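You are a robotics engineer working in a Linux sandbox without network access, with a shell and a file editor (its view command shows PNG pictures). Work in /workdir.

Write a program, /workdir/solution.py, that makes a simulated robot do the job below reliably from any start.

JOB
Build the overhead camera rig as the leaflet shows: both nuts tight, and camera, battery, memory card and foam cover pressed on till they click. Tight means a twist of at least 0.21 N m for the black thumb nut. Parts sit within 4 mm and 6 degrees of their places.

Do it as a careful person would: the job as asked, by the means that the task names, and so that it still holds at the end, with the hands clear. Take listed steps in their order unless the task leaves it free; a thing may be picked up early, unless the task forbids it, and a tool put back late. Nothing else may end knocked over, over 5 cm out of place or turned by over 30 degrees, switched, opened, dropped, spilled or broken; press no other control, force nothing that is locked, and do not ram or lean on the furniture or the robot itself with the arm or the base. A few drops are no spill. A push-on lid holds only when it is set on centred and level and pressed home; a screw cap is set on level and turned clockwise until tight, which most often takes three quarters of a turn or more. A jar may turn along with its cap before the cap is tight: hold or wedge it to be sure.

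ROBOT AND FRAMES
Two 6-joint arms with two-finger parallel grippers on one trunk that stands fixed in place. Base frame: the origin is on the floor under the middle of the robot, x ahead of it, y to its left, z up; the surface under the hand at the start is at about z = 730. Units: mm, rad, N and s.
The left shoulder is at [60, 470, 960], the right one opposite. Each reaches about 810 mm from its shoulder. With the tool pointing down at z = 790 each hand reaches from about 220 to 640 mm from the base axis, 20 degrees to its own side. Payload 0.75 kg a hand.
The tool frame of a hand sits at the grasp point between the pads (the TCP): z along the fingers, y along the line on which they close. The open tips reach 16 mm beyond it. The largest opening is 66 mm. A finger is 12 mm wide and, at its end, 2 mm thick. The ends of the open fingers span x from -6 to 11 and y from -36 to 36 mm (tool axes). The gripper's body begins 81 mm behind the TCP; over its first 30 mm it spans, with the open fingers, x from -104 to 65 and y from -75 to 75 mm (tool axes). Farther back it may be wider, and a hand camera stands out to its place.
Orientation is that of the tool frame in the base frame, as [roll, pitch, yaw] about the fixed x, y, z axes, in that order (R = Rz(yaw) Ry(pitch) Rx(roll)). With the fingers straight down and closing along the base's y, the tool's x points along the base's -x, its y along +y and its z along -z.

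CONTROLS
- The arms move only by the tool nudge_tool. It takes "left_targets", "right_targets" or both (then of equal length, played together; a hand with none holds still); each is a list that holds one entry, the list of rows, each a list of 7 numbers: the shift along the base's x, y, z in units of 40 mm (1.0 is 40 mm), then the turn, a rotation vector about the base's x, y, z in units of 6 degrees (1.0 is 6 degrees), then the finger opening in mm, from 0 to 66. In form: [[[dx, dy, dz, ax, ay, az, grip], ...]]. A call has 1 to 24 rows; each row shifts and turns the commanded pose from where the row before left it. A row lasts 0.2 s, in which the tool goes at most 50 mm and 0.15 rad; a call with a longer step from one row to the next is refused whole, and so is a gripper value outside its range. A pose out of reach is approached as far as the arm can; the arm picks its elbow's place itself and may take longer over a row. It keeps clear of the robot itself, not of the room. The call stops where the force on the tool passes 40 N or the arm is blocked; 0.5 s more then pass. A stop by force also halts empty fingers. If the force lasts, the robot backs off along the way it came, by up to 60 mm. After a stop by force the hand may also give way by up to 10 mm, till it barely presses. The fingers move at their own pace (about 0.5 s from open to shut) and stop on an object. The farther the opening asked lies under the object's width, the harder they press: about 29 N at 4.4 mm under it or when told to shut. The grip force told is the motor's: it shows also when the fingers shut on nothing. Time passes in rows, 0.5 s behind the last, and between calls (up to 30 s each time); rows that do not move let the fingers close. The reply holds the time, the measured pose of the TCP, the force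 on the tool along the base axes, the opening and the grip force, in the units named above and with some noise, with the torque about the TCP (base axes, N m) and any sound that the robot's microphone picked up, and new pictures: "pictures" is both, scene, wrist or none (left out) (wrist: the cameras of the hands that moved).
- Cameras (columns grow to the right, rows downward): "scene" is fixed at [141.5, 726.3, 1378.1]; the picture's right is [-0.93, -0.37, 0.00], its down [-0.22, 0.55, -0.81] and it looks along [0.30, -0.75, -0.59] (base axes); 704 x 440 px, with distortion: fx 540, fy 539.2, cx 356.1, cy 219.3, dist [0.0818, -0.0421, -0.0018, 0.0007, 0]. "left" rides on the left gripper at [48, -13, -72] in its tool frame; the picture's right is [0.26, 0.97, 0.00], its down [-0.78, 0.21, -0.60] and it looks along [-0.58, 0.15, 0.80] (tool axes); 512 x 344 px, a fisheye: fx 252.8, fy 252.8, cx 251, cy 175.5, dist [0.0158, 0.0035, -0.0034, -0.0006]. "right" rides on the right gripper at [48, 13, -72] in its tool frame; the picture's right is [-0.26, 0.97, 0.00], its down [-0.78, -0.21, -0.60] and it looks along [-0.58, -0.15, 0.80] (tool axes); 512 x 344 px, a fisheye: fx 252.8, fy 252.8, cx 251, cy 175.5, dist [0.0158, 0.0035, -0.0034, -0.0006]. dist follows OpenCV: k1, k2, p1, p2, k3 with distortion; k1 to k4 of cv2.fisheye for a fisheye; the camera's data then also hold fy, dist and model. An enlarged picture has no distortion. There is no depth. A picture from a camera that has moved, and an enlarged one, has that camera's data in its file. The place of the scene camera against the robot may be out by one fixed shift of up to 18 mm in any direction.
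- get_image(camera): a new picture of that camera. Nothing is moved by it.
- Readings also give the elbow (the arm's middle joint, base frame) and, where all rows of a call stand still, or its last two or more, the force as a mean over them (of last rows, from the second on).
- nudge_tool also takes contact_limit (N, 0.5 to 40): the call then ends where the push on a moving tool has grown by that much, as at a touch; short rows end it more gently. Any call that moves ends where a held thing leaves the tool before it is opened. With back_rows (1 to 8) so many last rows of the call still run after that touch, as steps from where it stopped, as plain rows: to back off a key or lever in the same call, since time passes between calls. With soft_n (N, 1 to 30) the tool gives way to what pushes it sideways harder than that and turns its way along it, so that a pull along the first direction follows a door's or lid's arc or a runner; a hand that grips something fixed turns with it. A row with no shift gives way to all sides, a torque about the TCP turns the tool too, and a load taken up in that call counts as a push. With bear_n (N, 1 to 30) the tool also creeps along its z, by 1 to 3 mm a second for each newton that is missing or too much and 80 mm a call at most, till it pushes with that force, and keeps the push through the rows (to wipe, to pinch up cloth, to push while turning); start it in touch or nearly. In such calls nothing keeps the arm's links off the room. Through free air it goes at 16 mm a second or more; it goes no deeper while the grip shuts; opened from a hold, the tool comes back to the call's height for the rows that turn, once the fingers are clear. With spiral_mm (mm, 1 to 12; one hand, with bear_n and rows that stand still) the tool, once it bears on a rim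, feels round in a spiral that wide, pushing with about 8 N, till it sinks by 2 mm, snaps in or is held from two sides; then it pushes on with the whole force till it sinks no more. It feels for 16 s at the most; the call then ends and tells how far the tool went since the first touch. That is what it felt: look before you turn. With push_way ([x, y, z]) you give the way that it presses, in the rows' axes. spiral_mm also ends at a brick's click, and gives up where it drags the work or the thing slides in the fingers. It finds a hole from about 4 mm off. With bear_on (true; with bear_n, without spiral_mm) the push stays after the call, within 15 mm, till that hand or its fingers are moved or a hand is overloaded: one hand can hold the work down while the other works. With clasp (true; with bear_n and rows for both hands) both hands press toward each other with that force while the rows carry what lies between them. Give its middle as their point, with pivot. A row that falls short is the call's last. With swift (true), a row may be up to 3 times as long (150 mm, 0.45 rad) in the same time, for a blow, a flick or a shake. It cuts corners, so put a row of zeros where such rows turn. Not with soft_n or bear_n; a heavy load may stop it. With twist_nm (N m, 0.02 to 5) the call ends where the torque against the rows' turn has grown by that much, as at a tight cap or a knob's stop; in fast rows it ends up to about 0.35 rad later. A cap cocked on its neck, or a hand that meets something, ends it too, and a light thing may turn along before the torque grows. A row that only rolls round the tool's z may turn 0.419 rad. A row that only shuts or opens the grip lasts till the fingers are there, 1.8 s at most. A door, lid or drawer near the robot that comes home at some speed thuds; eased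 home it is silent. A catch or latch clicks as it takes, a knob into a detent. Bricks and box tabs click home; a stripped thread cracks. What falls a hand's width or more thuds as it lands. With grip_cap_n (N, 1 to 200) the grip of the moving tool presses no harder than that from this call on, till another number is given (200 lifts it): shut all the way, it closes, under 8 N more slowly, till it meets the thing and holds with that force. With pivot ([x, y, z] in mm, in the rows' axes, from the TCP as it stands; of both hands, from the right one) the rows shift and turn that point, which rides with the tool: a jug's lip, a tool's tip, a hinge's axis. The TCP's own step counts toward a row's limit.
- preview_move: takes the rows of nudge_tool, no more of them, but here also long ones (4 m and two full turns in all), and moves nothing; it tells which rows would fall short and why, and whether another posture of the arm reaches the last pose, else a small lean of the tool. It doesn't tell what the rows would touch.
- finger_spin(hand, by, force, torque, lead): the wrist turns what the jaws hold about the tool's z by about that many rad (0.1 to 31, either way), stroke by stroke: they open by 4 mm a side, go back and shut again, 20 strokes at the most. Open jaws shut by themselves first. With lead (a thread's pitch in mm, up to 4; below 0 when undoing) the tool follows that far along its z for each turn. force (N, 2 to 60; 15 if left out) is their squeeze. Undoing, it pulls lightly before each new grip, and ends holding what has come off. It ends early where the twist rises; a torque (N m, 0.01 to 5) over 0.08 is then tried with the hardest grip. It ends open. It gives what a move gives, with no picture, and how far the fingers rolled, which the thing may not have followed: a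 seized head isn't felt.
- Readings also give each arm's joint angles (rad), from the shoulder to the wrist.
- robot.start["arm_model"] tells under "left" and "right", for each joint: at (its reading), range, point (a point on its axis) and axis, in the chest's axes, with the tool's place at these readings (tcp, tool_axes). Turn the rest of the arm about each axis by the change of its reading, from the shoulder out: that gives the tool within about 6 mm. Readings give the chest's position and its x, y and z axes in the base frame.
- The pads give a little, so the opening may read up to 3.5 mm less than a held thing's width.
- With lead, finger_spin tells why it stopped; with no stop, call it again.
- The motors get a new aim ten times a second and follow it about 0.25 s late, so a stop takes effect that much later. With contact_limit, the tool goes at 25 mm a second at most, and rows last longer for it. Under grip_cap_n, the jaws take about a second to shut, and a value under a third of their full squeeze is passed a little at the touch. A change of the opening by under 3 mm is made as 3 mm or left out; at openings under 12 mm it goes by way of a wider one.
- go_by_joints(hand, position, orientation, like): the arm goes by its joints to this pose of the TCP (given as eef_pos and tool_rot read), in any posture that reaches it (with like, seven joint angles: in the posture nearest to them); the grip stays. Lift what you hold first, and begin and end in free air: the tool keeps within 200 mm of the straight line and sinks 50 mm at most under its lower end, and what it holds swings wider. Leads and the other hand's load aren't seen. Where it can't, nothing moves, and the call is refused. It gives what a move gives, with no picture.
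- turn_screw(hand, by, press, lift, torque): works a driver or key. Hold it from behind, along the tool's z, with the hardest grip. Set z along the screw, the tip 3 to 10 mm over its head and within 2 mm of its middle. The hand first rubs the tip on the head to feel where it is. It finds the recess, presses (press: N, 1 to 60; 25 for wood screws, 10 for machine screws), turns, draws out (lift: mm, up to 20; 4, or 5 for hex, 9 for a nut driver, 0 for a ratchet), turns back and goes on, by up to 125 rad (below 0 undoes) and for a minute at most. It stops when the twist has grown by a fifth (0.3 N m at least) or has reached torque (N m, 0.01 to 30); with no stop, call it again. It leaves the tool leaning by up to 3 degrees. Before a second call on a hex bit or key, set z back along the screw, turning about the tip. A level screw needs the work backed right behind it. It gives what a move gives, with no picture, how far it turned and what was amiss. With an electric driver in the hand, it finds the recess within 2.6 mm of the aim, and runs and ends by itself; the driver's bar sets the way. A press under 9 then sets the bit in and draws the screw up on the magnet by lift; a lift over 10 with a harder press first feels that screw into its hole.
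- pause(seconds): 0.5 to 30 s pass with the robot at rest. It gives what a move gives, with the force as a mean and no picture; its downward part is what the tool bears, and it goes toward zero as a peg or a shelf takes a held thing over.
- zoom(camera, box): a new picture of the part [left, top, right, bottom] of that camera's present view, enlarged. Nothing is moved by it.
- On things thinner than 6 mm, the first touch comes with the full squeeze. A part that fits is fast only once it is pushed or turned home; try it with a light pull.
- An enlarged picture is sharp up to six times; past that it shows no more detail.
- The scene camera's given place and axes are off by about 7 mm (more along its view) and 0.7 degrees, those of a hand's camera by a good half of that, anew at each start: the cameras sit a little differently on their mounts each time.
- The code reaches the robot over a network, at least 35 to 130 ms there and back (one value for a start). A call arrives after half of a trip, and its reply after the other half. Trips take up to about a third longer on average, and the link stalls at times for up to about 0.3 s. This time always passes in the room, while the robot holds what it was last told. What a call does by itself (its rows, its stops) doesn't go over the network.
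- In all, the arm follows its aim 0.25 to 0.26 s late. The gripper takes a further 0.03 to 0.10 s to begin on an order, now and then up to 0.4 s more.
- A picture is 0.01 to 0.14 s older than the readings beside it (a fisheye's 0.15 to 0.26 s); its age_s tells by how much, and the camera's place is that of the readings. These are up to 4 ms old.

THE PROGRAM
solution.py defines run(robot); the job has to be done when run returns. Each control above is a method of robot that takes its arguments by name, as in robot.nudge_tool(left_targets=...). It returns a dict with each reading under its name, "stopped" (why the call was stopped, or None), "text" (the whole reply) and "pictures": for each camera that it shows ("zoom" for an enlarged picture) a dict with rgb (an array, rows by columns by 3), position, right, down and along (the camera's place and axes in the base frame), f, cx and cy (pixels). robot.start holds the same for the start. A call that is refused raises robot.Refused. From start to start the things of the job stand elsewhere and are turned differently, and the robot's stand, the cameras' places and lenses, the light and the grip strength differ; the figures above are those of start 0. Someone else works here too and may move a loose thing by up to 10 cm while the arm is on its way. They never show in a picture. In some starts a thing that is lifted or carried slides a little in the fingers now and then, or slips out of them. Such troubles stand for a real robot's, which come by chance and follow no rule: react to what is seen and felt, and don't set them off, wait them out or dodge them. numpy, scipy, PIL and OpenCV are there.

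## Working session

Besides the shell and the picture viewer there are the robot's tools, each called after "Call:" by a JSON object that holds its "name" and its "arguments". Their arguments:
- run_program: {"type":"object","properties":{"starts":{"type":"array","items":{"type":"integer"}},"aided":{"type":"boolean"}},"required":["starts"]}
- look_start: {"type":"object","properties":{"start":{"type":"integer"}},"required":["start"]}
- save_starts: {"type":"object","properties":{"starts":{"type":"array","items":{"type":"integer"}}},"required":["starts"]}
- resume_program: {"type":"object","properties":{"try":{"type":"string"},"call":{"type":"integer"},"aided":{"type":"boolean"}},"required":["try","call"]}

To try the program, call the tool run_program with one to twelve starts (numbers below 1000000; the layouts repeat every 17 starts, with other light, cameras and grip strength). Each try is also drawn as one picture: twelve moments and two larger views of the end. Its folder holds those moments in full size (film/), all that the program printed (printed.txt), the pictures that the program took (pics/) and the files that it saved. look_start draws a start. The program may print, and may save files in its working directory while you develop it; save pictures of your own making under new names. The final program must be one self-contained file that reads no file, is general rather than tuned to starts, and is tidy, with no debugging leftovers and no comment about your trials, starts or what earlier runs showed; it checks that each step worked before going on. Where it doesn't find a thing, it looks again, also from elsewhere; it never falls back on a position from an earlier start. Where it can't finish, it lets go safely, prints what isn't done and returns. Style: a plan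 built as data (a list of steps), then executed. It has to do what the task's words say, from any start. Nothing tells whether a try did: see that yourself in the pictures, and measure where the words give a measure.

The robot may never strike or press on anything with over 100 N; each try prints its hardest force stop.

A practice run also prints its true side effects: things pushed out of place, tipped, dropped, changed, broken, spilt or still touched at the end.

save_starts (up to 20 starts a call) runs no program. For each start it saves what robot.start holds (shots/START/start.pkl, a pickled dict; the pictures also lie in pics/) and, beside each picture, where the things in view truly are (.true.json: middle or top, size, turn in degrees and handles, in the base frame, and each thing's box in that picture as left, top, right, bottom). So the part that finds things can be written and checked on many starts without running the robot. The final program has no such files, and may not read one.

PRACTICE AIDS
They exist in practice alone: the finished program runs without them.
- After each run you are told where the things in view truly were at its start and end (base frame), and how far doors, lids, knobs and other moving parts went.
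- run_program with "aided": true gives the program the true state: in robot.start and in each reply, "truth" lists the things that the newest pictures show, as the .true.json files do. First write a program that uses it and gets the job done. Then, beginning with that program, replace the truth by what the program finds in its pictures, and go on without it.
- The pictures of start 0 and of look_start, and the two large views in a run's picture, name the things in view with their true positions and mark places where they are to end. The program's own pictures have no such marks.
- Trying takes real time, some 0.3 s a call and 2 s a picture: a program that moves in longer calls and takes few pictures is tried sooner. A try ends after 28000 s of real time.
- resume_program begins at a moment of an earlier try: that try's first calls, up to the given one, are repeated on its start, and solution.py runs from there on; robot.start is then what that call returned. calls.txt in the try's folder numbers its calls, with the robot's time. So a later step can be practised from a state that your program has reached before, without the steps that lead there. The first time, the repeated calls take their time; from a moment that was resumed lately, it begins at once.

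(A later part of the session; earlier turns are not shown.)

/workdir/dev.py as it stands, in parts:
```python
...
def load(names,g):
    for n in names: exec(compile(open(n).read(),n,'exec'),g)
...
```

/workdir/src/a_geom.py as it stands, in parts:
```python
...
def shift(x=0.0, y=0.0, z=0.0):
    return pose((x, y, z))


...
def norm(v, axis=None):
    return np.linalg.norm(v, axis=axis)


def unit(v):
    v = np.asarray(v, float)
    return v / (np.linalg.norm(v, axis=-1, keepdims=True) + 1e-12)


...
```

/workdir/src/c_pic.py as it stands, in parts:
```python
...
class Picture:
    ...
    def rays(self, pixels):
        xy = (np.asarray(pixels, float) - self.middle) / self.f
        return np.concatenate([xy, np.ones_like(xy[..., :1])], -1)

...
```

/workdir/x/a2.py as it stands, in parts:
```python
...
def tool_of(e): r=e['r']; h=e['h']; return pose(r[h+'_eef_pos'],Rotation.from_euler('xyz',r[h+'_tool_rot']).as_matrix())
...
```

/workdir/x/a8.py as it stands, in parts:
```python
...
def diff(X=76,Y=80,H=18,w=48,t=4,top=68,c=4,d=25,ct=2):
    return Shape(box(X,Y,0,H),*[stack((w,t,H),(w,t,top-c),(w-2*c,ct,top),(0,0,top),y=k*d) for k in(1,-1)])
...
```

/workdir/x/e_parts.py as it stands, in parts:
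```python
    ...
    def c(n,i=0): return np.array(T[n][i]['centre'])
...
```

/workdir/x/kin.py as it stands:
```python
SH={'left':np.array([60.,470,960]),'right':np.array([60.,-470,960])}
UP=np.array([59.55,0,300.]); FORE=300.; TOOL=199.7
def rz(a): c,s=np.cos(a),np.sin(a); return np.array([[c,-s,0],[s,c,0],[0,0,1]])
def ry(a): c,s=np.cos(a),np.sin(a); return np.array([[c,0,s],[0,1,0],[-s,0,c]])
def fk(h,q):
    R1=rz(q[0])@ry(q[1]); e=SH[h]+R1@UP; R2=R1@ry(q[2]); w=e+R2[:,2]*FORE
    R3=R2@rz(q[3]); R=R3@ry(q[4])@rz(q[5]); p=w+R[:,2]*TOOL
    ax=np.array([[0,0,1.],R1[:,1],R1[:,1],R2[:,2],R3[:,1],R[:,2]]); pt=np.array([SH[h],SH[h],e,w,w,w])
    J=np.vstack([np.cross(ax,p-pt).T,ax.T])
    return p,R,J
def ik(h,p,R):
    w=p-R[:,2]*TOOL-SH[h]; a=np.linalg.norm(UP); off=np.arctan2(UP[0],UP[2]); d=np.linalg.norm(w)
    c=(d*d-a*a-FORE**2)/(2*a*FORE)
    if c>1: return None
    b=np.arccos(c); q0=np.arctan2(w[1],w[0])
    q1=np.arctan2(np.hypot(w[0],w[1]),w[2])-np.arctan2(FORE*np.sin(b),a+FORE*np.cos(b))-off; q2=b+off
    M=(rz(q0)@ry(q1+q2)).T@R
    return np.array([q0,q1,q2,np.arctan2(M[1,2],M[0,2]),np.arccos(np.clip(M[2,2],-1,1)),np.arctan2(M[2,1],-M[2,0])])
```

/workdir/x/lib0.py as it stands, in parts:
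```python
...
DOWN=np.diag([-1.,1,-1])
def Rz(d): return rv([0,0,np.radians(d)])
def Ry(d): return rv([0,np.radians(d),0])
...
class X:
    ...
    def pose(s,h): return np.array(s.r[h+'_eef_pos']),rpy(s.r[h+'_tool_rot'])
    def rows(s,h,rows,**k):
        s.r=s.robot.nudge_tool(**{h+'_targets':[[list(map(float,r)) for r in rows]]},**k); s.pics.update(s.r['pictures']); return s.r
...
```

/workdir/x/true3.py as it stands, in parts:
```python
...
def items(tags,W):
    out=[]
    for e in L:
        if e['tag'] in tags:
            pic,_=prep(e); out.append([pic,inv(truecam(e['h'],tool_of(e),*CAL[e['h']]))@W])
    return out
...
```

View /workdir/v/m1.png

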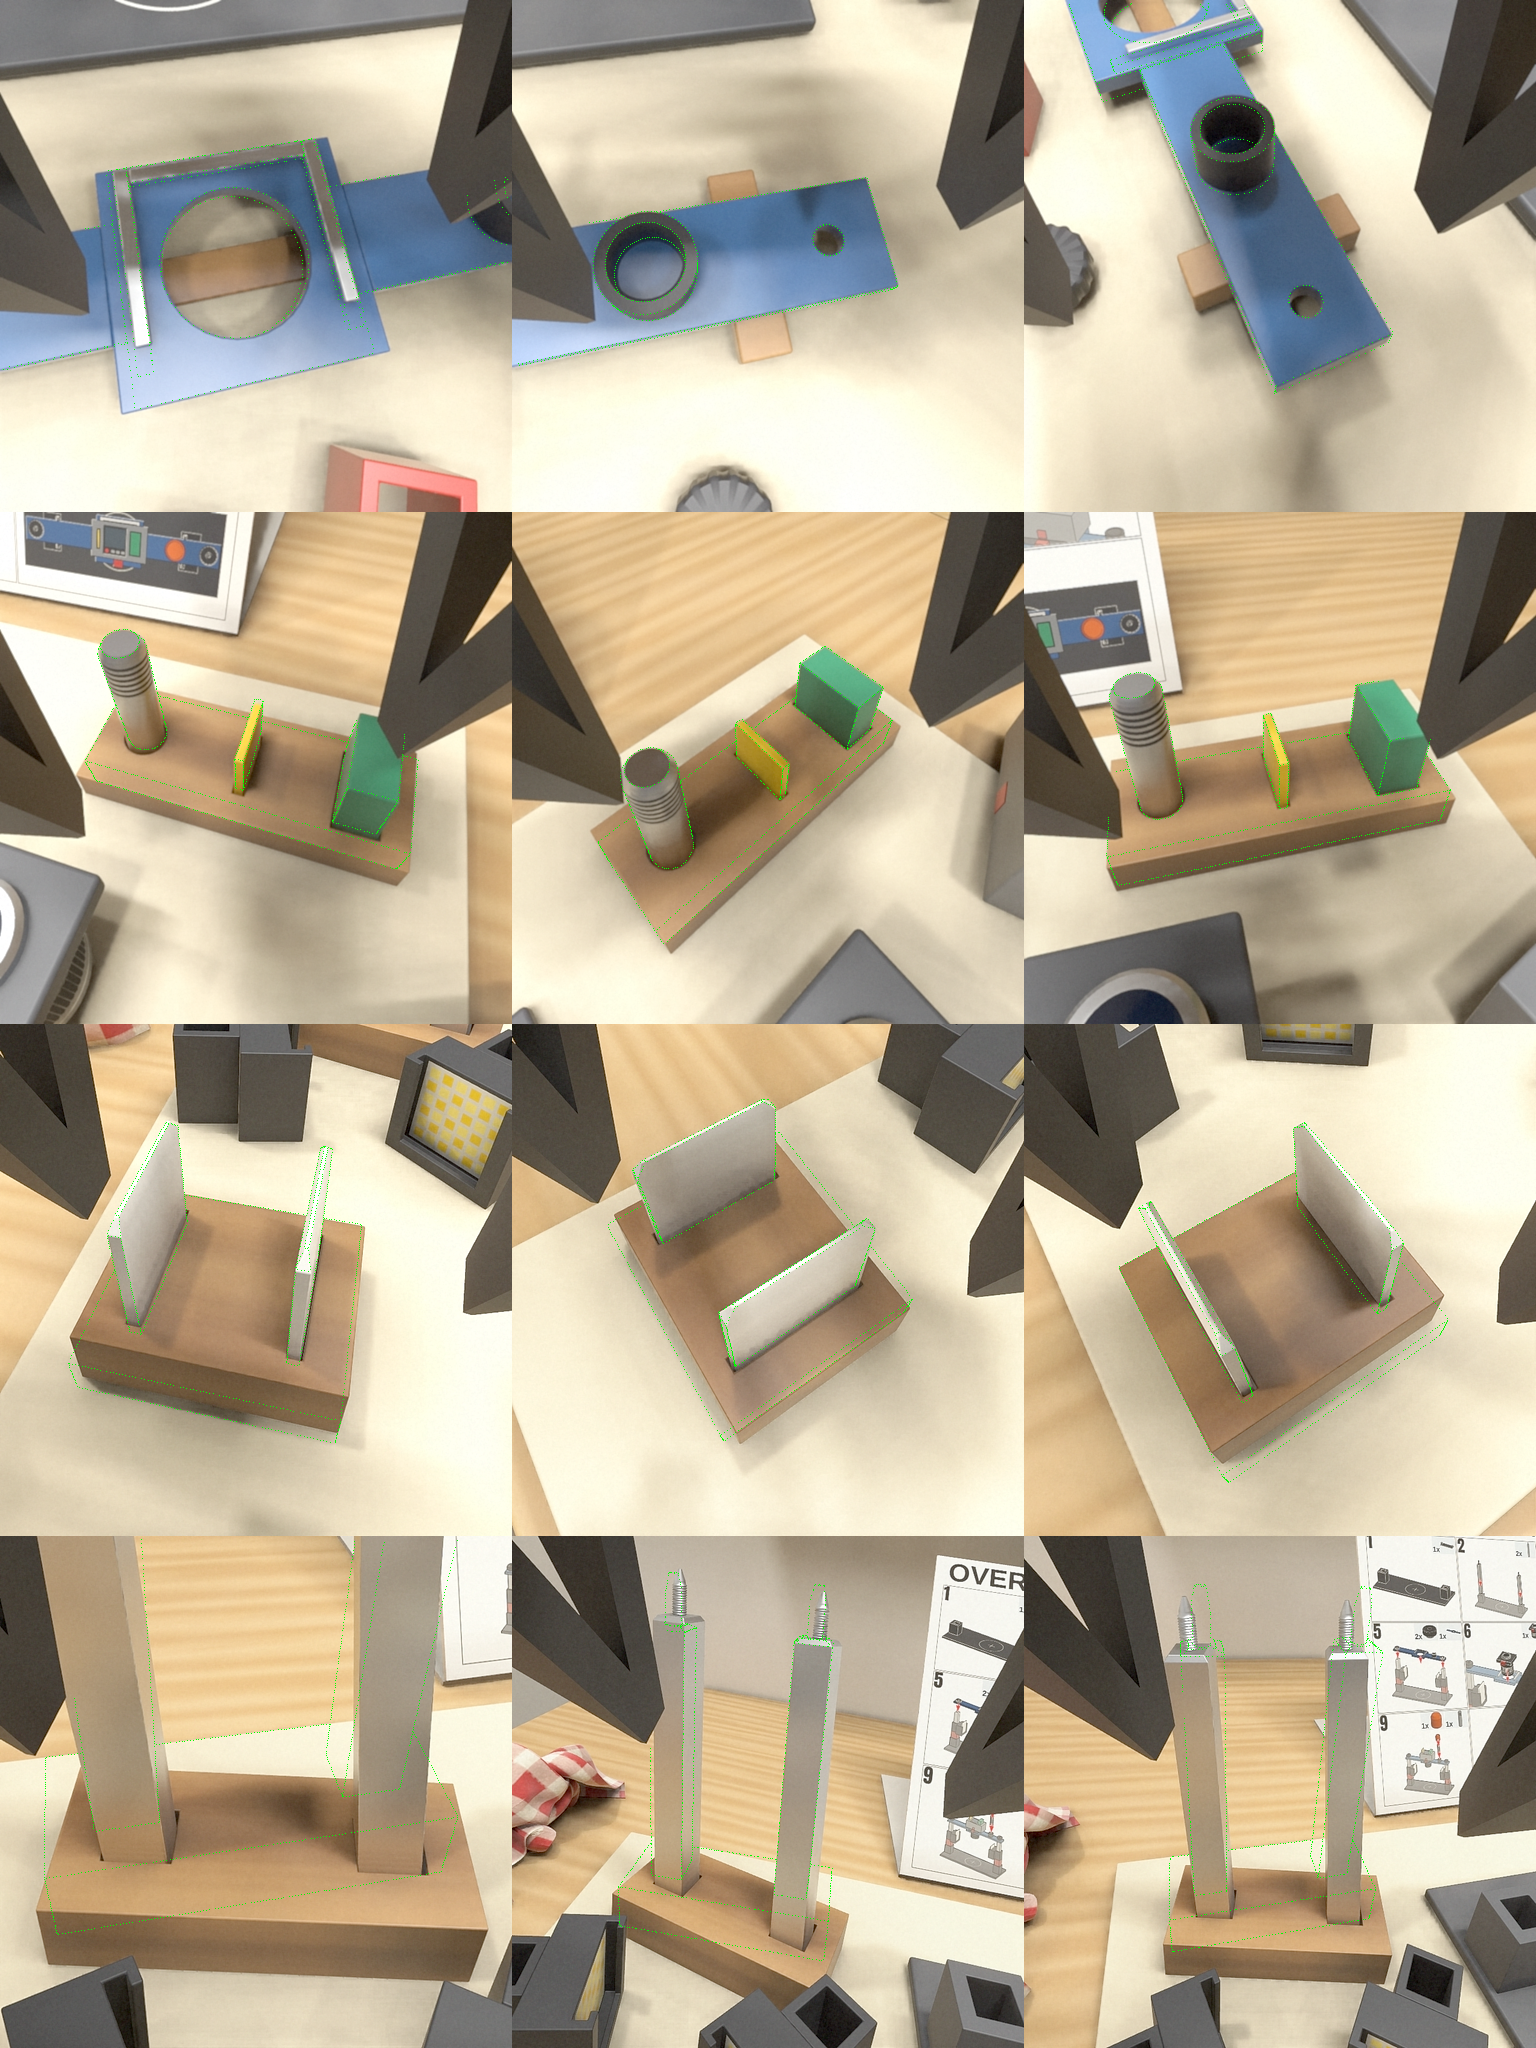

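```bash
cd /workdir && cat > x/a9.py <<'E'
from x.a8 import *
def tri(I,obs):
    A_=np.zeros((3,3));b=np.zeros(3)
    for i,(u,v) in obs.items():
        pic,T=I[i][:2]; C=inv(T); d=unit(C[:3,:3]@pic.rays((511-u%512,511-v%512))); P=np.eye(3)-np.outer(d,d); A_+=P; b+=P@C[:3,3]
    return np.linalg.solve(A_,b)
if __name__=='__main__':
    I=items(['tray'],shift(588,-360,742))[1:]
    for o in({0:(79,774),1:(668,935),2:(1107,868)},{0:(84,793),2:(1115,889)},{0:(407,866),1:(899,724),2:(1455,798)},{0:(399,885),2:(1446,822)},{1:(591,832),2:(1112,761)}): print('tray',tri(I,o))
    I=items(['diff'],shift(363,256,742))[1:]
    for o in({0:(71,1337),1:(742,1431),2:(1212,1449)},{0:(349,1397),1:(911,1305),2:(1443,1295)},{1:(614,1215),2:(1119,1267)}): print('diff',tri(I,o))
    I=items(['postfoot','post'],shift(588,220,742))[1:]
    for o in({0:(37,1910),1:(612,1893),2:(1164,1946)},{0:(487,1928),2:(1391,1953)},{0:(454,1784),1:(848,1913),2:(1377,1870)},{0:(48,1962),2:(1166,1975)},{1:(682,1569),2:(1187,1596)},{1:(824,1591),2:(1348,1598)}): print('post',tri(I,o))
    I=items(['bridge'],shift(368,-70,756))[::4]
    for o in({0:(343,301),2:(1127,54)},{0:(389,350),2:(1096,81)},{1:(897,287),2:(1274,385)},{1:(866,178),2:(1391,336)},{1:(741,362),2:(1198,291)},{1:(752,171),2:(1360,228)}): print('bridge',tri(I,o))
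    print([(e['tag'],e['h']) for e in L])
E
./py x/a9.py; ./py - <<'E'
import json,glob
for s in range(17):
    T={}
    for f in glob.glob(f'shots/{s}/pics/*.true.json'):
        for t in json.load(open(f))['things']:
            T.setdefault(t['name'],{})[tuple(t['centre'])]=t
    def g(n): return ' '.join('(%d,%d,%d|%d%s)'%(*k,v['yaw'],'' if v['tilt']<2 else ' t%d'%v['tilt']) for k,v in T.get(n,{}).items())
    print(s,'F',g('rig foot'),'B',g('camera bridge'),'cam',g('film camera'),'lens',g('camera lens'),'pan',g('light panel'),'sl',g('spacer sleeve'),'nut',g('black thumb nut'),'foam',' '.join(g(n) for n in T if 'foam' in n))
print(T.keys())
E
```

```text
tray [-28.28  70.4   19.42]
tray [-30.48  70.81   5.79]
tray [-28.4  -70.11  20.67]
tray [-28.06 -71.85   1.39]
tray [26.13 71.26 18.28]
diff [-38.4    8.75  44.17]
diff [-13.78 -41.58  31.31]
diff [-20.49  24.38  82.33]
post [-34.57  63.05  30.79]
post [-60.22 -65.12  23.33]
post [ -8.03 -76.44  31.62]
post [-39.89  62.67  12.72]
post [ -6.38  45.02 217.95]
post [ -5.59 -29.95 218.33]
bridge [-20.03 -28.98   6.35]
bridge [-35.96 -38.72   6.79]
bridge [ -18.77 -166.91    7.61]
bridge [  17.3  -167.75    6.71]
bridge [ -28.01 -119.4   -30.89]
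bridge [  28.87 -132.06   -0.35]
[('bridge', 'right'), ('bridge', 'right'), ('bridge', 'right'), ('bridge', 'right'), ('bridge', 'right'), ('bridge', 'right'), ('bridge', 'right'), ('bridge', 'right'), ('bridge', 'right'), ('bridge', 'right'), ('bridge', 'right'), ('bridge', 'right'), ('bridge', 'right'), ('lens', 'right'), ('lens', 'right'), ('lens', 'right'), ('lens', 'right'), ('lens', 'right'), ('lens', 'right'), ('camera', 'right'), ('camera', 'right'), ('camera', 'right'), ('camera', 'right'), ('camera', 'right'), ('camera', 'right'), ('tray', 'right'), ('tray', 'right'), ('tray', 'right'), ('tray', 'right'), ('tray', 'right'), ('foam', 'right'), ('foam', 'right'), ('foam', 'right'), ('panel', 'left'), ('panel', 'left'), ('panel', 'left'), ('diff', 'left'), ('diff', 'left'), ('diff', 'left'), ('diff', 'left'), ('diff', 'left'), ('postfoot', 'left'), ('postfoot', 'left'), ('post', 'left'), ('post', 'left'), ('posttop', 'left'), ('posttop', 'left'), ('posttop', 'left')]
0 F (506,-33,769|89) B (361,-22,769|-89) cam (436,-369,763|-119) lens (480,-255,773|-89) pan (458,220,767|-21) (457,325,767|-101) sl (391,206,760|-89) (275,187,760|23) nut (309,-400,750|-77) foam 
1 F (513,-7,769|-90) B (363,-7,769|-90) cam (470,-342,763|0) lens (479,-242,773|-90) pan (482,221,767|120) (485,328,767|-180) sl (275,248,760|-64) (285,128,760|-30) nut (369,-415,738|131) (342,-266,750|8) foam 
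2 F (610,-53,769|-89) B (460,-56,769|-89) cam (540,-425,763|-108) lens (584,-276,773|84) pan (580,191,767|-179) (549,295,767|-159) sl (384,225,760|-48) (391,26,760|0) nut (493,-280,750|-89) (418,-297,750|170) foam 
3 F (518,-70,769|-90) B (368,-70,769|-90) cam (480,-451,763|111) lens (482,-305,773|-90) pan (482,164,767|142) (487,282,767|-76) sl (284,-42,760|157) (290,-98,760|158) nut (297,-174,750|136) (296,-320,750|163) foam 
4 F (568,-20,769|-90) B (418,-20,769|-90) cam (543,-430,760|113 t10) lens (519,-246,773|2) pan (517,223,767|64) (542,315,767|-180) sl (330,258,760|-61) (347,192,760|-135) nut (367,-291,750|165) (441,-396,750|151) foam 
5 F (518,-70,769|-90) B (368,-70,769|-90) cam (457,-458,763|171) lens (482,-305,773|-90) pan (492,175,767|180) (492,265,767|180) sl (297,-56,760|-105) (300,180,760|47) nut (298,-337,750|-113) (289,-188,750|-103) foam 
6 F (518,-20,769|-90) B (368,-20,769|-90) cam (473,-355,763|0) lens (491,-255,773|-94) pan (502,205,767|-173) (423,404,761|-90 t11) sl (318,392,754|-133 t19) (294,-23,760|-150) nut (289,-271,750|-12) (399,-258,750|170) foam 
7 F (518,-70,769|-90) B (368,-70,769|-90) cam (465,-461,763|-55) lens (482,-305,773|-90) pan (452,192,767|-102) (472,270,767|-180) sl (298,-37,760|-108) (291,56,760|-171) nut (288,-252,750|155) (353,-446,750|-5) foam 
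8 F (568,-20,769|-90) B (418,-20,769|-90) cam (523,-355,763|0) lens (532,-255,773|-90) pan (542,225,767|180) (542,315,767|180) sl (412,212,760|26) (343,27,760|100) nut (502,-427,738|18) (385,-284,750|-139) foam 
9 F (568,-20,769|-90) B (418,-20,769|-90) cam (546,-392,763|-73) lens (532,-255,773|-90) pan (542,225,767|180) (503,324,767|90) sl (347,330,760|-163) (349,227,760|72) nut (444,-330,750|-3) (340,-182,750|140) foam 
10 F (559,-20,769|-91) B (409,-18,769|-91) cam (509,-355,763|-1) lens (509,-241,773|73) pan (537,225,767|179) (538,315,767|179) sl (378,183,760|-28) (336,369,760|-40) nut (404,-242,750|139) (449,-432,738|42) foam 
11 F (568,-12,769|-90) B (418,-12,769|-90) cam (444,-423,760|91 t11) lens (501,-258,773|-12) pan (541,233,767|-180) (511,396,763|154 t13) sl (398,225,760|119) (347,-1,760|-119) nut (342,-160,750|-172) (370,-275,750|27) foam 
12 F (568,-20,769|-90) B (418,-20,769|-90) cam (523,-355,763|0) lens (379,-339,773|171) pan (542,225,767|180) (542,315,767|180) sl (334,63,760|-18) (338,280,760|-110) nut (372,-428,738|139) (504,-265,750|-135) foam 
13 F (564,-63,769|-97) B (361,-72,769|-89) cam (496,-479,760|-61 t10) lens (509,-326,773|9) pan (482,174,767|-179) (481,264,767|-179) sl (285,305,760|99) (328,155,760|-89) nut (413,-292,750|-175) (325,-343,750|-26) foam 
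14 F (568,-20,769|-90) B (418,-20,769|-90) cam (505,-404,763|-119) lens (523,-284,773|91) pan (510,220,767|-119) (500,397,762|-111 t12) sl (336,31,760|-25) (403,222,760|-40) nut (355,-389,750|101) (342,-175,750|158) foam 
15 F (576,-67,769|-95) B (368,-54,769|-90) cam (484,-427,763|-54) lens (402,-321,773|180) pan (473,208,767|102) (455,326,767|180) sl (297,-28,760|-108) (290,86,760|15) nut (295,-262,750|117) (297,-324,750|-12) foam 
16 F (564,-24,769|-89) B (414,-27,769|-89) cam (526,-360,763|1) lens (533,-260,773|-89) pan (534,220,767|-179) (501,377,765|143 t14) sl (326,320,760|-164) (336,137,760|157) nut (367,-457,738|13 t180) (341,-191,750|-115) foam 
dict_keys(['rig foot', 'rig post', 'spacer sleeve', 'light panel', 'diffuser', 'camera bridge', 'camera lens', 'microphone', 'black thumb nut', 'film camera', 'camera battery'])
```

```bash
cd /workdir && cat > x/a10.py <<'E'
from x.a2 import *
load(['x/kin.py'],globals())
L=pickle.load(open('runs/009_start3/log.pkl','rb'))
print(len(L),[ (k,type(v).__name__) for k,v in L[5].items()])
print(L[5]['r']['text'])
E
./py x/a10.py; cat x/a4.py | head -40; cat runs/009_start3/calls.txt | head -8 | cut -c1-300
```

```text
131 [('h', 'str'), ('C', 'tuple'), ('r', 'dict')]
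time: 7.4
left_eef_pos: [280.1, 376.4, 1085.7]
left_tool_rot: [-3.133, 0.002, -3.141]
left_ft_force: [1.0, -0.7, 0.8]
left_mean force: [1.96, -0.6, 0.58]
left_moment: [0.02, -0.07, 0.01]
left_gripper_width: 65.9
left_grip_force: 0.0
left_joint angles: [0.396, -0.396, 0.0, 1.881, 0.007, 1.651, 0.396]
left_elbow: [4.1, 493.0, 1259.9]
right_eef_pos: [484.3, -145.9, 952.4]
right_tool_rot: [2.999, 0.211, 3.035]
right_ft_force: [1.4, 1.6, 1.0]
right_mean force: [1.86, 1.61, 0.31]
right_moment: [-0.07, 0.08, -0.02]
right_gripper_width: 65.9
right_grip_force: 0.1
right_joint angles: [0.668, 0.471, 0.0, 1.283, -0.049, 1.138, 0.775]
right_elbow: [208.0, -353.1, 1200.1]
right joints allow a turn about the tool's z of: [2.269, -3.84]
chest position: [-0.1, 0.0, 960.0]
chest axes: [[1.0, 0.0, 0.0], [0.0, 1.0, 0.0], [0.0, 0.0, 1.0]]
import x.a2 as A
from x.a2 import *
for s in (3,4,9):
  for gm in (1.0,2.2,3.0):
    A.G['GAMMA']=gm
    L=[e for e in pickle.load(open(f'runs/009_start{s}/log.pkl','rb')) if 'pic' in e]
    items=[]
    for e in L:
        pic,C=prep(e); items.append([pic,inv(C)@shift(*{3:(518,-70),6:(518,-20)}.get(s,(568,-20)),742)])
    P=bundle(A.G,foot,dict(t=10,s=36,h=21,d=150,r=45,c=15,w=2,H=55,X=124,Y=344,sx=0,rx=0),items,fixed=('d',),iters=7,verbose=False)
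    print(s,gm,' '.join(f'{k}={v:.2f}' for k,v in P.items()),np.mean([i[2] for i in items]).round(3))
1 2.2 s nudge_tool
2 3.8 s nudge_tool
3 4.9 s nudge_tool
4 5.0 s zoom
5 6.2 s nudge_tool
6 7.4 s nudge_tool
7 9.0 s nudge_tool
8 10.2 s nudge_tool
```

```bash
cd /workdir && cat > x/a10.py <<'E'
from x.a2 import *
load(['x/kin.py'],globals())
np.set_printoptions(precision=2)
def data(s,h):
    L=pickle.load(open(f'runs/009_start{s}/log.pkl','rb')); E=[];T=[];Q=[];TM=[]
    for e in L:
        if 'C' not in e or e['h']!=h or 'pic' in e: continue
        r=e['r']; t=tool_of(e); q=ik(h,t[:3,3],t[:3,:3]); qc=ik(h,*e['C'])
        if qc is None or q is None: continue
        J=fk(h,q)[2].copy(); J[:3]/=1e3
        E.append(qc-q);Q.append(q);T.append(J.T@np.r_[r[h+'_ft_force'],r[h+'_moment']])
        TM.append(J.T@np.r_[r.get(h+'_mean force',r[h+'_ft_force']),r[h+'_moment']])
    return map(np.array,(E,T,Q,TM))
for s in (3,4,6,9):
  for h in('left','right'):
    E,T,Q,TM=data(s,h)
    print(s,h,len(E),end=' ')
    for j in range(6):
        g=[]
        for q in Q:
            p,R,J=fk(h,q); w=p-R[:,2]*199.7; 
            g.append([J[2,j]/1e3,(J[2,j]-np.cross(J[3:,j],R[:,2]*199.7)[2])/1e3*(j<3),np.cross(J[3:,j],R[:,0])[2],1])
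        A_=np.c_[E[:,j],g]; c=np.linalg.lstsq(A_,T[:,j],rcond=None)[0]
        print('| K%.0f g%.1f,%.1f sd%.2f/%.2f'%(-c[0],c[1],c[2],np.std(A_@c-T[:,j]),np.std(T[:,j])),end=' ')
    print()
E,T,Q,TM=data(3,'right')
print(np.c_[E*1e3,T][:30])
E
./py x/a10.py
```

```text
3 left 49 | K-7 g0.0,0.0 sd0.33/0.33 | K-2 g-1.1,1.9 sd0.55/0.56 | K24 g0.1,-11.4 sd0.86/0.94 | K4 g-0.0,-0.0 sd0.10/0.11 | K9 g4.9,-0.0 sd0.72/0.74 | K0 g-0.0,0.0 sd0.02/0.02 
3 right 49 | K8 g0.0,0.0 sd0.25/0.25 | K7 g1.9,-2.7 sd0.40/0.41 | K51 g2.7,-16.0 sd0.58/0.82 | K8 g0.0,0.0 sd0.10/0.11 | K-27 g-1.9,0.0 sd0.53/0.57 | K0 g-0.0,0.0 sd0.02/0.02 
4 left 49 | K21 g0.0,0.0 sd0.22/0.23 | K12 g-1.1,-0.7 sd0.50/0.54 | K45 g-3.4,-21.1 sd0.65/0.84 | K-2 g-0.7,-0.0 sd0.09/0.09 | K-14 g1.6,0.0 sd0.61/0.63 | K0 g-0.0,0.0 sd0.03/0.03 
4 right 49 | K7 g0.0,0.0 sd0.25/0.26 | K10 g-2.6,1.4 sd0.43/0.45 | K41 g-2.5,6.0 sd0.70/0.86 | K2 g0.0,-0.0 sd0.10/0.10 | K-26 g-4.8,-0.0 sd0.55/0.61 | K-0 g-0.0,0.0 sd0.02/0.02 
6 left 49 | K3 g0.0,0.0 sd0.32/0.32 | K3 g-4.0,3.0 sd0.54/0.56 | K12 g-0.4,4.6 sd0.81/0.85 | K5 g0.4,0.0 sd0.09/0.10 | K0 g0.5,0.0 sd0.64/0.64 | K0 g0.0,0.0 sd0.02/0.02 
6 right 49 | K22 g0.0,0.0 sd0.26/0.27 | K10 g-2.0,0.8 sd0.46/0.48 | K53 g3.0,-29.5 sd0.63/0.82 | K3 g-1.0,-0.0 sd0.10/0.11 | K-9 g-0.3,-0.0 sd0.61/0.61 | K1 g0.0,-0.0 sd0.02/0.02 
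9 left 49 | K-3 g0.0,0.0 sd0.29/0.29 | K7 g-1.1,0.5 sd0.54/0.55 | K48 g-2.7,0.2 sd0.72/0.90 | K1 g0.6,-0.0 sd0.10/0.10 | K-2 g1.9,0.0 sd0.64/0.65 | K1 g0.0,0.0 sd0.02/0.02 
9 right 49 | K-7 g0.0,0.0 sd0.27/0.27 | K5 g-0.3,-0.5 sd0.48/0.49 | K68 g-4.0,-13.7 sd0.59/0.88 | K6 g-0.5,-0.0 sd0.12/0.13 | K-30 g-4.8,-0.0 sd0.57/0.61 | K1 g-0.0,-0.0 sd0.02/0.02 
[[  0.33  14.36 -25.82  -3.24   4.16   1.06   0.04   0.21   1.08   0.13   0.82   0.02]
 [ -0.51  16.52 -23.59  -2.85   7.04  -4.18   0.06  -0.28   0.23   0.08   0.37   0.03]
 [  3.89  -1.99 -12.02   3.52   3.94  -7.53   0.21  -0.44  -0.76   0.06  -0.35   0.01]
 [ -2.7    7.7  -13.81  11.11  12.74  -4.17   0.53  -0.06  -0.28   0.17  -0.29   0.01]
 [ -7.39  14.7  -14.1   13.26   5.02 -11.29  -0.27  -0.54  -0.2   -0.18   0.14  -0.01]
 [  2.02 -22.83 -18.73   5.     8.17  -4.21  -0.04   0.75   0.21   0.08  -0.21   0.02]
 [  9.83  -6.46 -17.54 -11.07   9.77   5.9   -0.08   0.54   0.5   -0.09   0.04  -0.  ]
 [  3.24   9.08  -4.54  -7.77  -0.83  -2.64  -0.28  -0.28  -0.2   -0.13   0.05  -0.02]
 [  8.84 -14.51   6.37 -17.85 -11.34   8.43   0.27  -0.03  -0.67   0.13  -0.49  -0.01]
 [  0.32  15.44 -25.19  -2.02   5.95   0.78  -0.38  -0.34   0.54   0.01   0.63   0.04]
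 [ -3.18  16.81 -22.26   4.49   5.94  -4.36  -0.4   -0.45   0.1   -0.13   0.37  -0.  ]
 [ -0.24  11.94 -18.06  -6.61   9.15   2.48   0.48  -0.81  -0.93  -0.01  -0.35   0.  ]
 [  6.42  22.54 -48.87 -10.23  25.96   0.32   0.05   0.46   1.38  -0.02   1.26  -0.  ]
 [  2.54  -1.91 -25.21 -13.33   8.17   4.94  -0.34   1.2    1.05  -0.19   0.52  -0.01]
 [  6.14   2.86 -18.16 -16.1    9.89   5.71  -0.34  -0.36  -0.57  -0.09  -0.39  -0.03]
 [  0.42  -9.93 -21.3    8.5   14.73  -3.68   0.37   0.04  -1.52  -0.05  -1.13   0.01]
 [ -2.69   3.44 -33.22   7.41  15.54  -3.85   0.21   0.46   0.52   0.18   0.19  -0.  ]
 [ -3.84 -11.74 -14.37  18.38   1.9   -9.32   0.3   -0.18  -1.34  -0.14  -0.83  -0.03]
 [ -1.55  18.86 -34.14  -0.68  20.75  -4.74  -0.05  -0.08   1.01  -0.08   0.94   0.01]
 [ -0.91 -10.86 -21.    -6.61  19.24  -6.61  -0.23   0.01  -0.82  -0.03  -0.85  -0.  ]
 [  0.56  16.13 -27.3    1.78   7.61  -4.56  -0.12   0.62   1.31  -0.11   0.9    0.02]
 [ -0.95 -17.66   0.53  -6.    -6.43  -5.53   0.08  -0.08  -1.04   0.02  -0.67  -0.02]
 [  1.27 -11.99 -17.97  -6.02   4.84   0.99   0.26   0.15  -0.43   0.13  -0.32   0.02]
 [ -1.63  -7.17 -11.6   -5.57  11.91   3.71   0.01   0.28  -0.52  -0.04  -0.56  -0.03]
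 [  2.63 -13.25 -20.7  -14.11   8.96   0.52   0.11   0.75   0.48   0.03  -0.05  -0.02]
 [  4.37  -0.86 -16.54 -10.5    8.44  15.88  -0.01   0.74   0.86  -0.05   0.22  -0.02]
 [ 10.49 -19.32   3.53 -18.96   4.65  11.51  -0.55  -0.32  -1.12  -0.23  -0.72   0.02]
 [  1.46  13.88 -21.85   3.73  12.3    0.39  -0.13   0.44   1.03  -0.11   0.57  -0.03]
 [ -1.71   8.77  -6.82   1.82   3.85   3.7   -0.23  -0.59  -0.59  -0.12  -0.14  -0.02]
 [  2.35   8.2  -19.49  -1.7    7.72  -6.29   0.29   0.49   1.02   0.17   0.63   0.04]]
```

```bash
cd /workdir && cat > x/a11.py <<'E'
from x.a2 import *
load(['x/kin.py'],globals())
def data(s,h):
    L=pickle.load(open(f'runs/009_start{s}/log.pkl','rb')); E=[];Q=[]
    for e in L:
        if 'C' not in e or e['h']!=h or 'pic' in e: continue
        r=e['r']; t=tool_of(e); q=ik(h,t[:3,3],t[:3,:3]); qc=ik(h,*e['C'])
        if qc is None or q is None: continue
        E.append(qc-q);Q.append(q)
    return map(np.array,(E,Q))
for j in range(6):
  print('joint',j)
  for s in (3,4,6,9):
    for h in('left','right'):
        E,Q=data(s,h); dq=np.diff(Q,axis=0); g=[]
        for q in Q[1:]:
            p,R,J=fk(h,q); 
            g.append([(J[2,j]-np.cross(J[3:,j],R[:,2]*199.7)[2])/1e3*(j<3),np.cross(J[3:,j],R[:,2]*.1997)[2],np.cross(J[3:,j],R[:,0])[2]])
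        k=np.abs(dq[:,j])>0.01
        A_=np.c_[np.sign(dq[:,j]),g,np.ones(len(g))][k]; y=E[1:,j][k]*1e3
        c=np.linalg.solve(A_.T@A_+1e-4*np.eye(5),A_.T@y)
        print('  ',s,h[0],c.round(1),'sd %.1f'%np.std(A_@c-y),end='')
    print()
E
./py x/a11.py; ./py -c "
import pickle;L=pickle.load(open('runs/009_start3/log.pkl','rb'));e=[e for e in L if 'pic' in e][0];print({k:v for k,v in e['pic'].items() if k!='rgb'});print(e['r']['right_eef_pos'],e['r']['right_tool_rot'])
s=pickle.load(open('shots/3/start.pkl','rb'));print({k:v for k,v in s['pictures']['left'].items() if k!='rgb'});print(s.keys())"
```

```text
joint 0
   3 l [-0.6  0.   0.   0.  -1.1] sd 3.3   3 r [0.2 0.  0.  0.  1.8] sd 3.5
   4 l [-0.3  0.   0.   0.  -1.7] sd 3.1   4 r [0.6 0.  0.  0.  0.4] sd 3.4
   6 l [0.3 0.  0.  0.  0.3] sd 2.9   6 r [0.2 0.  0.  0.  2.4] sd 2.9
   9 l [-0.3  0.   0.   0.  -2.7] sd 3.5   9 r [0.2 0.  0.  0.  2.3] sd 3.2
joint 1
   3 l [ 17.4  70.4  60.4 -14.8  49.7] sd 5.3   3 r [ 14.   26.6 108.6  -6.1  20.3] sd 4.2
   4 l [ 13.9 120.8  98.2 -25.7  86.7] sd 4.9   4 r [14.2  8.9 25.4 -4.2  3.1] sd 5.3
   6 l [  8.8 218.2  87.8  -8.6 117.4] sd 15.0   6 r [14.8 40.3 25.  -5.9 21. ] sd 5.6
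   9 l [ 13.9  -8.9  44.5 -27.9  20.9] sd 5.5   9 r [15.  33.9 47.  -7.9 18.1] sd 5.1
joint 2
   3 l [   7.  -326.3 -150.6   26.4 -134.4] sd 9.6   3 r [  6.1 116.9 -65.4  10.7   6.5] sd 8.0
   4 l [  4.  -44.7 -91.2  53.2 -75.2] sd 6.9   4 r [  6.3 754.8 126.6  27.3 192.5] sd 7.8
   6 l [  2.1 478.9 134.6  23.4 121.5] sd 20.5   6 r [  3.   62.  -32.8  23.8  -8.5] sd 7.2
   9 l [  4.2 114.2 -62.6  35.8 -18.4] sd 8.0   9 r [ 5.7 95.1 -2.6 34.9 -6.7] sd 7.2
joint 3
   3 l [  2.8   0.  -12.7  39.2  28.3] sd 5.1   3 r [  3.    0.  -60.7  25.9 -15.5] sd 3.4
   4 l [ 1.4  0.  59.  27.  21.7] sd 5.1   4 r [  1.9   0.   22.1  27.4 -16. ] sd 2.6
   6 l [  3.2   0.  -29.9  20.1  14.3] sd 3.8   6 r [  3.    0.  -44.   27.1 -21.2] sd 2.4
   9 l [ 1.8  0.  42.7 29.7 22.9] sd 5.7   9 r [  2.3   0.   50.2  27.  -19.9] sd 2.9
joint 4
   3 l [  1.8   0.   72.9 -16.7  19.7] sd 6.6   3 r [ 3.8  0.  41.1 -4.5 12. ] sd 5.6
   4 l [  0.8   0.   90.3 -47.4  42.7] sd 5.4   4 r [  2.7   0.  -23.1 -12.8  12.5] sd 7.2
   6 l [  1.    0.   -8.1 -12.    9.7] sd 11.8   6 r [  1.8   0.   33.5 -14.9  15.3] sd 5.4
   9 l [  2.9   0.   71.6 -36.1  40. ] sd 6.9   9 r [  4.2   0.   15.8 -16.7  17.6] sd 4.7
joint 5
   3 l [ 4.1  0.   0.  45.8 -5.8] sd 10.2   3 r [ -0.6   0.   -0.  -20.3  -0.6] sd 6.0
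   4 l [  3.3   0.   -0.  -59.4  -7.4] sd 8.0   4 r [  1.3   0.   -0.  -40.8   0.8] sd 4.8
   6 l [ 1.9  0.  -0.   7.4 -0.9] sd 4.4   6 r [ 1.6  0.   0.  -8.2  3.1] sd 4.8
   9 l [  4.2   0.    0.  -79.4  -7. ] sd 8.1   9 r [  0.8   0.    0.  -39.    4.8] sd 5.7
{'position': array([ 416.7, -142.7, 1025.1]), 'right': array([0.3859, 0.9145, 0.1218]), 'down': array([ 0.6132, -0.3528,  0.7066]), 'along': array([ 0.6892, -0.1981, -0.697 ]), 'f': 261.8, 'cx': 244.8, 'cy': 263.5, 'age_s': 0.257}
[475.9, -158.9, 962.5] [3.063, 0.178, 2.984]
{'position': array([ 293.7,   76.2, 1101.5]), 'right': array([-0.2512,  0.9677,  0.0176]), 'down': array([0.7824, 0.1923, 0.5924]), 'along': array([ 0.5699,  0.1625, -0.8055]), 'f': 252.8, 'cx': 251.0, 'cy': 175.5, 'fy': 252.8, 'dist': array([ 0.0158,  0.0035, -0.0034, -0.0006]), 'model': 'fisheye', 'age_s': 0.223}
dict_keys(['stopped', 'text', 'time', 'left_eef_pos', 'left_tool_rot', 'left_ft_force', 'left_moment', 'left_gripper_width', 'left_grip_force', 'left_joint angles', 'left_elbow', 'right_eef_pos', 'right_tool_rot', 'right_ft_force', 'right_moment', 'right_gripper_width', 'right_grip_force', 'right_joint angles', 'right_elbow', 'chest position', 'chest axes', 'pictures', 'arm_model'])
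```

```bash
cd /workdir && cat > x/e2.py <<'E'
def run(robot):
    x=X(robot); L=[]
    C={h:(x.pose(h)[0]+[0,0,7],DOWN) for h in ('left','right')}
    def cmd(h,p,R,g=66,hold=0,tag=''):
        p=np.array(p,float); p0,R0=C[h]; d=p-p0; w=Rot.from_matrix(R@R0.T).as_rotvec()
        n=int(max(np.linalg.norm(d)/45,np.linalg.norm(w)/0.14))+1
        x.rows(h,[list(d/n/40)+list(np.degrees(w)/n/6)+[g]]*n+[[0,0,0,0,0,0,g]]*hold); C[h]=(p,R)
        if x.r['stopped']: print(x.r['stopped'])
        L.append((tag,ik(h,p,R),ik(h,*x.pose(h)),x.r['time'],x.r[h+'_ft_force']))
    h='right'
    P=np.array([520,-200,960.]); R=Rz(30)@Ry(-40)@DOWN
    r=robot.go_by_joints(hand=h,position=list(P),orientation=list(Rot.from_matrix(R).as_euler('xyz'))); x.r=r; print(r['text']); C[h]=(P,R)
    L.append(('gbj',ik(h,P,R),ik(h,*x.pose(h)),x.r['time'],x.r[h+'_ft_force']))
    print(robot.preview_move(right_targets=[[[0,0,0,0,0,0,66]]])['text'])
    print(robot.preview_move(right_targets=[[[10,0,0,0,0,0,66]]])['text'])
    for k in range(2): cmd(h,P,R,tag='still')
    q=ik(h,P,R)
    for step,n in ((np.array([2,8,6,3,4,3])*1e-3,7),):
      for s in (1,-1,-1,1):
        for k in range(n):
            q=q+s*step; cmd(h,*fk(h,q)[:2],tag='loop')
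    for k in range(8):
        q=q+0.001; cmd(h,*fk(h,q)[:2],tag='fine')
    for k in range(3): cmd(h,*fk(h,q)[:2],hold=4,tag='hold')
    for k in range(3):
        cmd(h,[300,-300,1050],DOWN,tag='A'); cmd(h,P,R,tag='B'); cmd(h,P,R,tag='B2')
    pickle.dump(L,open('log.pkl','wb'))
E
cat x/lib0.py x/kin.py x/e2.py > solution.py
```

```text
(no output)
```

Call:
{"name": "run_program", "arguments": {"starts": [3]}}

```text
start 3: the program ran to its end; ended at 51 s after 53 calls; force stops 0; side effects: none; picture: runs/012_start3/film.png
truly, at the start (base frame, mm): rig foot middle [518.0, -70.0, 769.0], turned -90.0 degrees; rig post middle [588.0, 260.0, 854.0], turned -90.0 degrees; spacer sleeve middle [284.0, -42.0, 760.0], turned 157.0 degrees; light panel middle [482.0, 164.0, 767.0], turned 142.0 degrees; diffuser middle [363.0, 281.0, 778.0], turned -90.0 degrees; rig post middle [588.0, 180.0, 854.0], turned -90.0 degrees; spacer sleeve middle [290.0, -98.0, 760.0], turned 158.0 degrees; light panel middle [487.0, 282.0, 767.0], turned -76.0 degrees; diffuser middle [363.0, 231.0, 778.0], turned -90.0 degrees; camera bridge middle [368.0, -70.0, 769.0], turned -90.0 degrees; camera lens middle [482.0, -305.0, 773.0], turned -90.0 degrees; microphone middle [588.0, -310.0, 784.0], turned -90.0 degrees; black thumb nut middle [297.0, -174.0, 750.0], turned 136.0 degrees; black thumb nut middle [296.0, -320.0, 750.0], turned 163.0 degrees; film camera middle [480.0, -451.0, 763.0], turned 111.0 degrees; camera battery middle [588.0, -410.0, 771.0], turned -90.0 degrees
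truly, at the end (base frame, mm): rig foot middle [518.0, -70.0, 769.0], turned -90.0 degrees; rig post middle [588.0, 260.0, 854.0], turned -90.0 degrees; spacer sleeve middle [284.0, -42.0, 760.0], turned 157.0 degrees; light panel middle [482.0, 164.0, 767.0], turned 142.0 degrees; diffuser middle [363.0, 281.0, 778.0], turned -90.0 degrees; rig post middle [588.0, 180.0, 854.0], turned -90.0 degrees; spacer sleeve middle [290.0, -98.0, 760.0], turned 158.0 degrees; light panel middle [487.0, 282.0, 767.0], turned -76.0 degrees; diffuser middle [363.0, 231.0, 778.0], turned -90.0 degrees; camera bridge middle [368.0, -70.0, 769.0], turned -90.0 degrees; camera lens middle [482.0, -305.0, 773.0], turned -90.0 degrees; microphone middle [588.0, -310.0, 784.0], turned -90.0 degrees; black thumb nut middle [297.0, -174.0, 750.0], turned 136.0 degrees; black thumb nut middle [296.0, -320.0, 750.0], turned 163.0 degrees; film camera middle [480.0, -451.0, 763.0], turned 111.0 degrees; camera battery middle [588.0, -410.0, 771.0], turned -90.0 degrees
time: 2.0
left_eef_pos: [341.2, 89.3, 1029.2]
left_tool_rot: [3.126, -0.01, 3.136]
left_ft_force: [-1.3, 1.7, -1.3]
left_moment: [-0.06, 0.0, -0.02]
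left_gripper_width: 65.9
left_grip_force: 0.0
left_joint angles: [0.935, 0.424, 0.0, 1.082, 0.0, 1.656, 0.93]
left_elbow: [164.9, 327.2, 1209.0]
right_eef_pos: [518.0, -199.6, 956.1]
right_tool_rot: [3.138, 0.684, -2.621]
right_ft_force: [0.5, 0.0, 0.8]
right_moment: [-0.03, 0.06, -0.01]
right_gripper_width: 65.9
right_grip_force: 0.0
right_joint angles: [0.536, 0.253, 0.0, 1.745, -0.016, 0.461, 0.026]
right_elbow: [174.0, -402.0, 1235.2]
chest position: [-0.1, 0.0, 960.0]
chest axes: [[1.0, 0.0, 0.0], [0.0, 1.0, 0.0], [0.0, 0.0, 1.0]]
every row is in reach
right hand would fall short: row 1 (row 1: the arm is stretched; short by 200.0 mm and 0.0 rad; no clear posture reaches the last pose from here)
```

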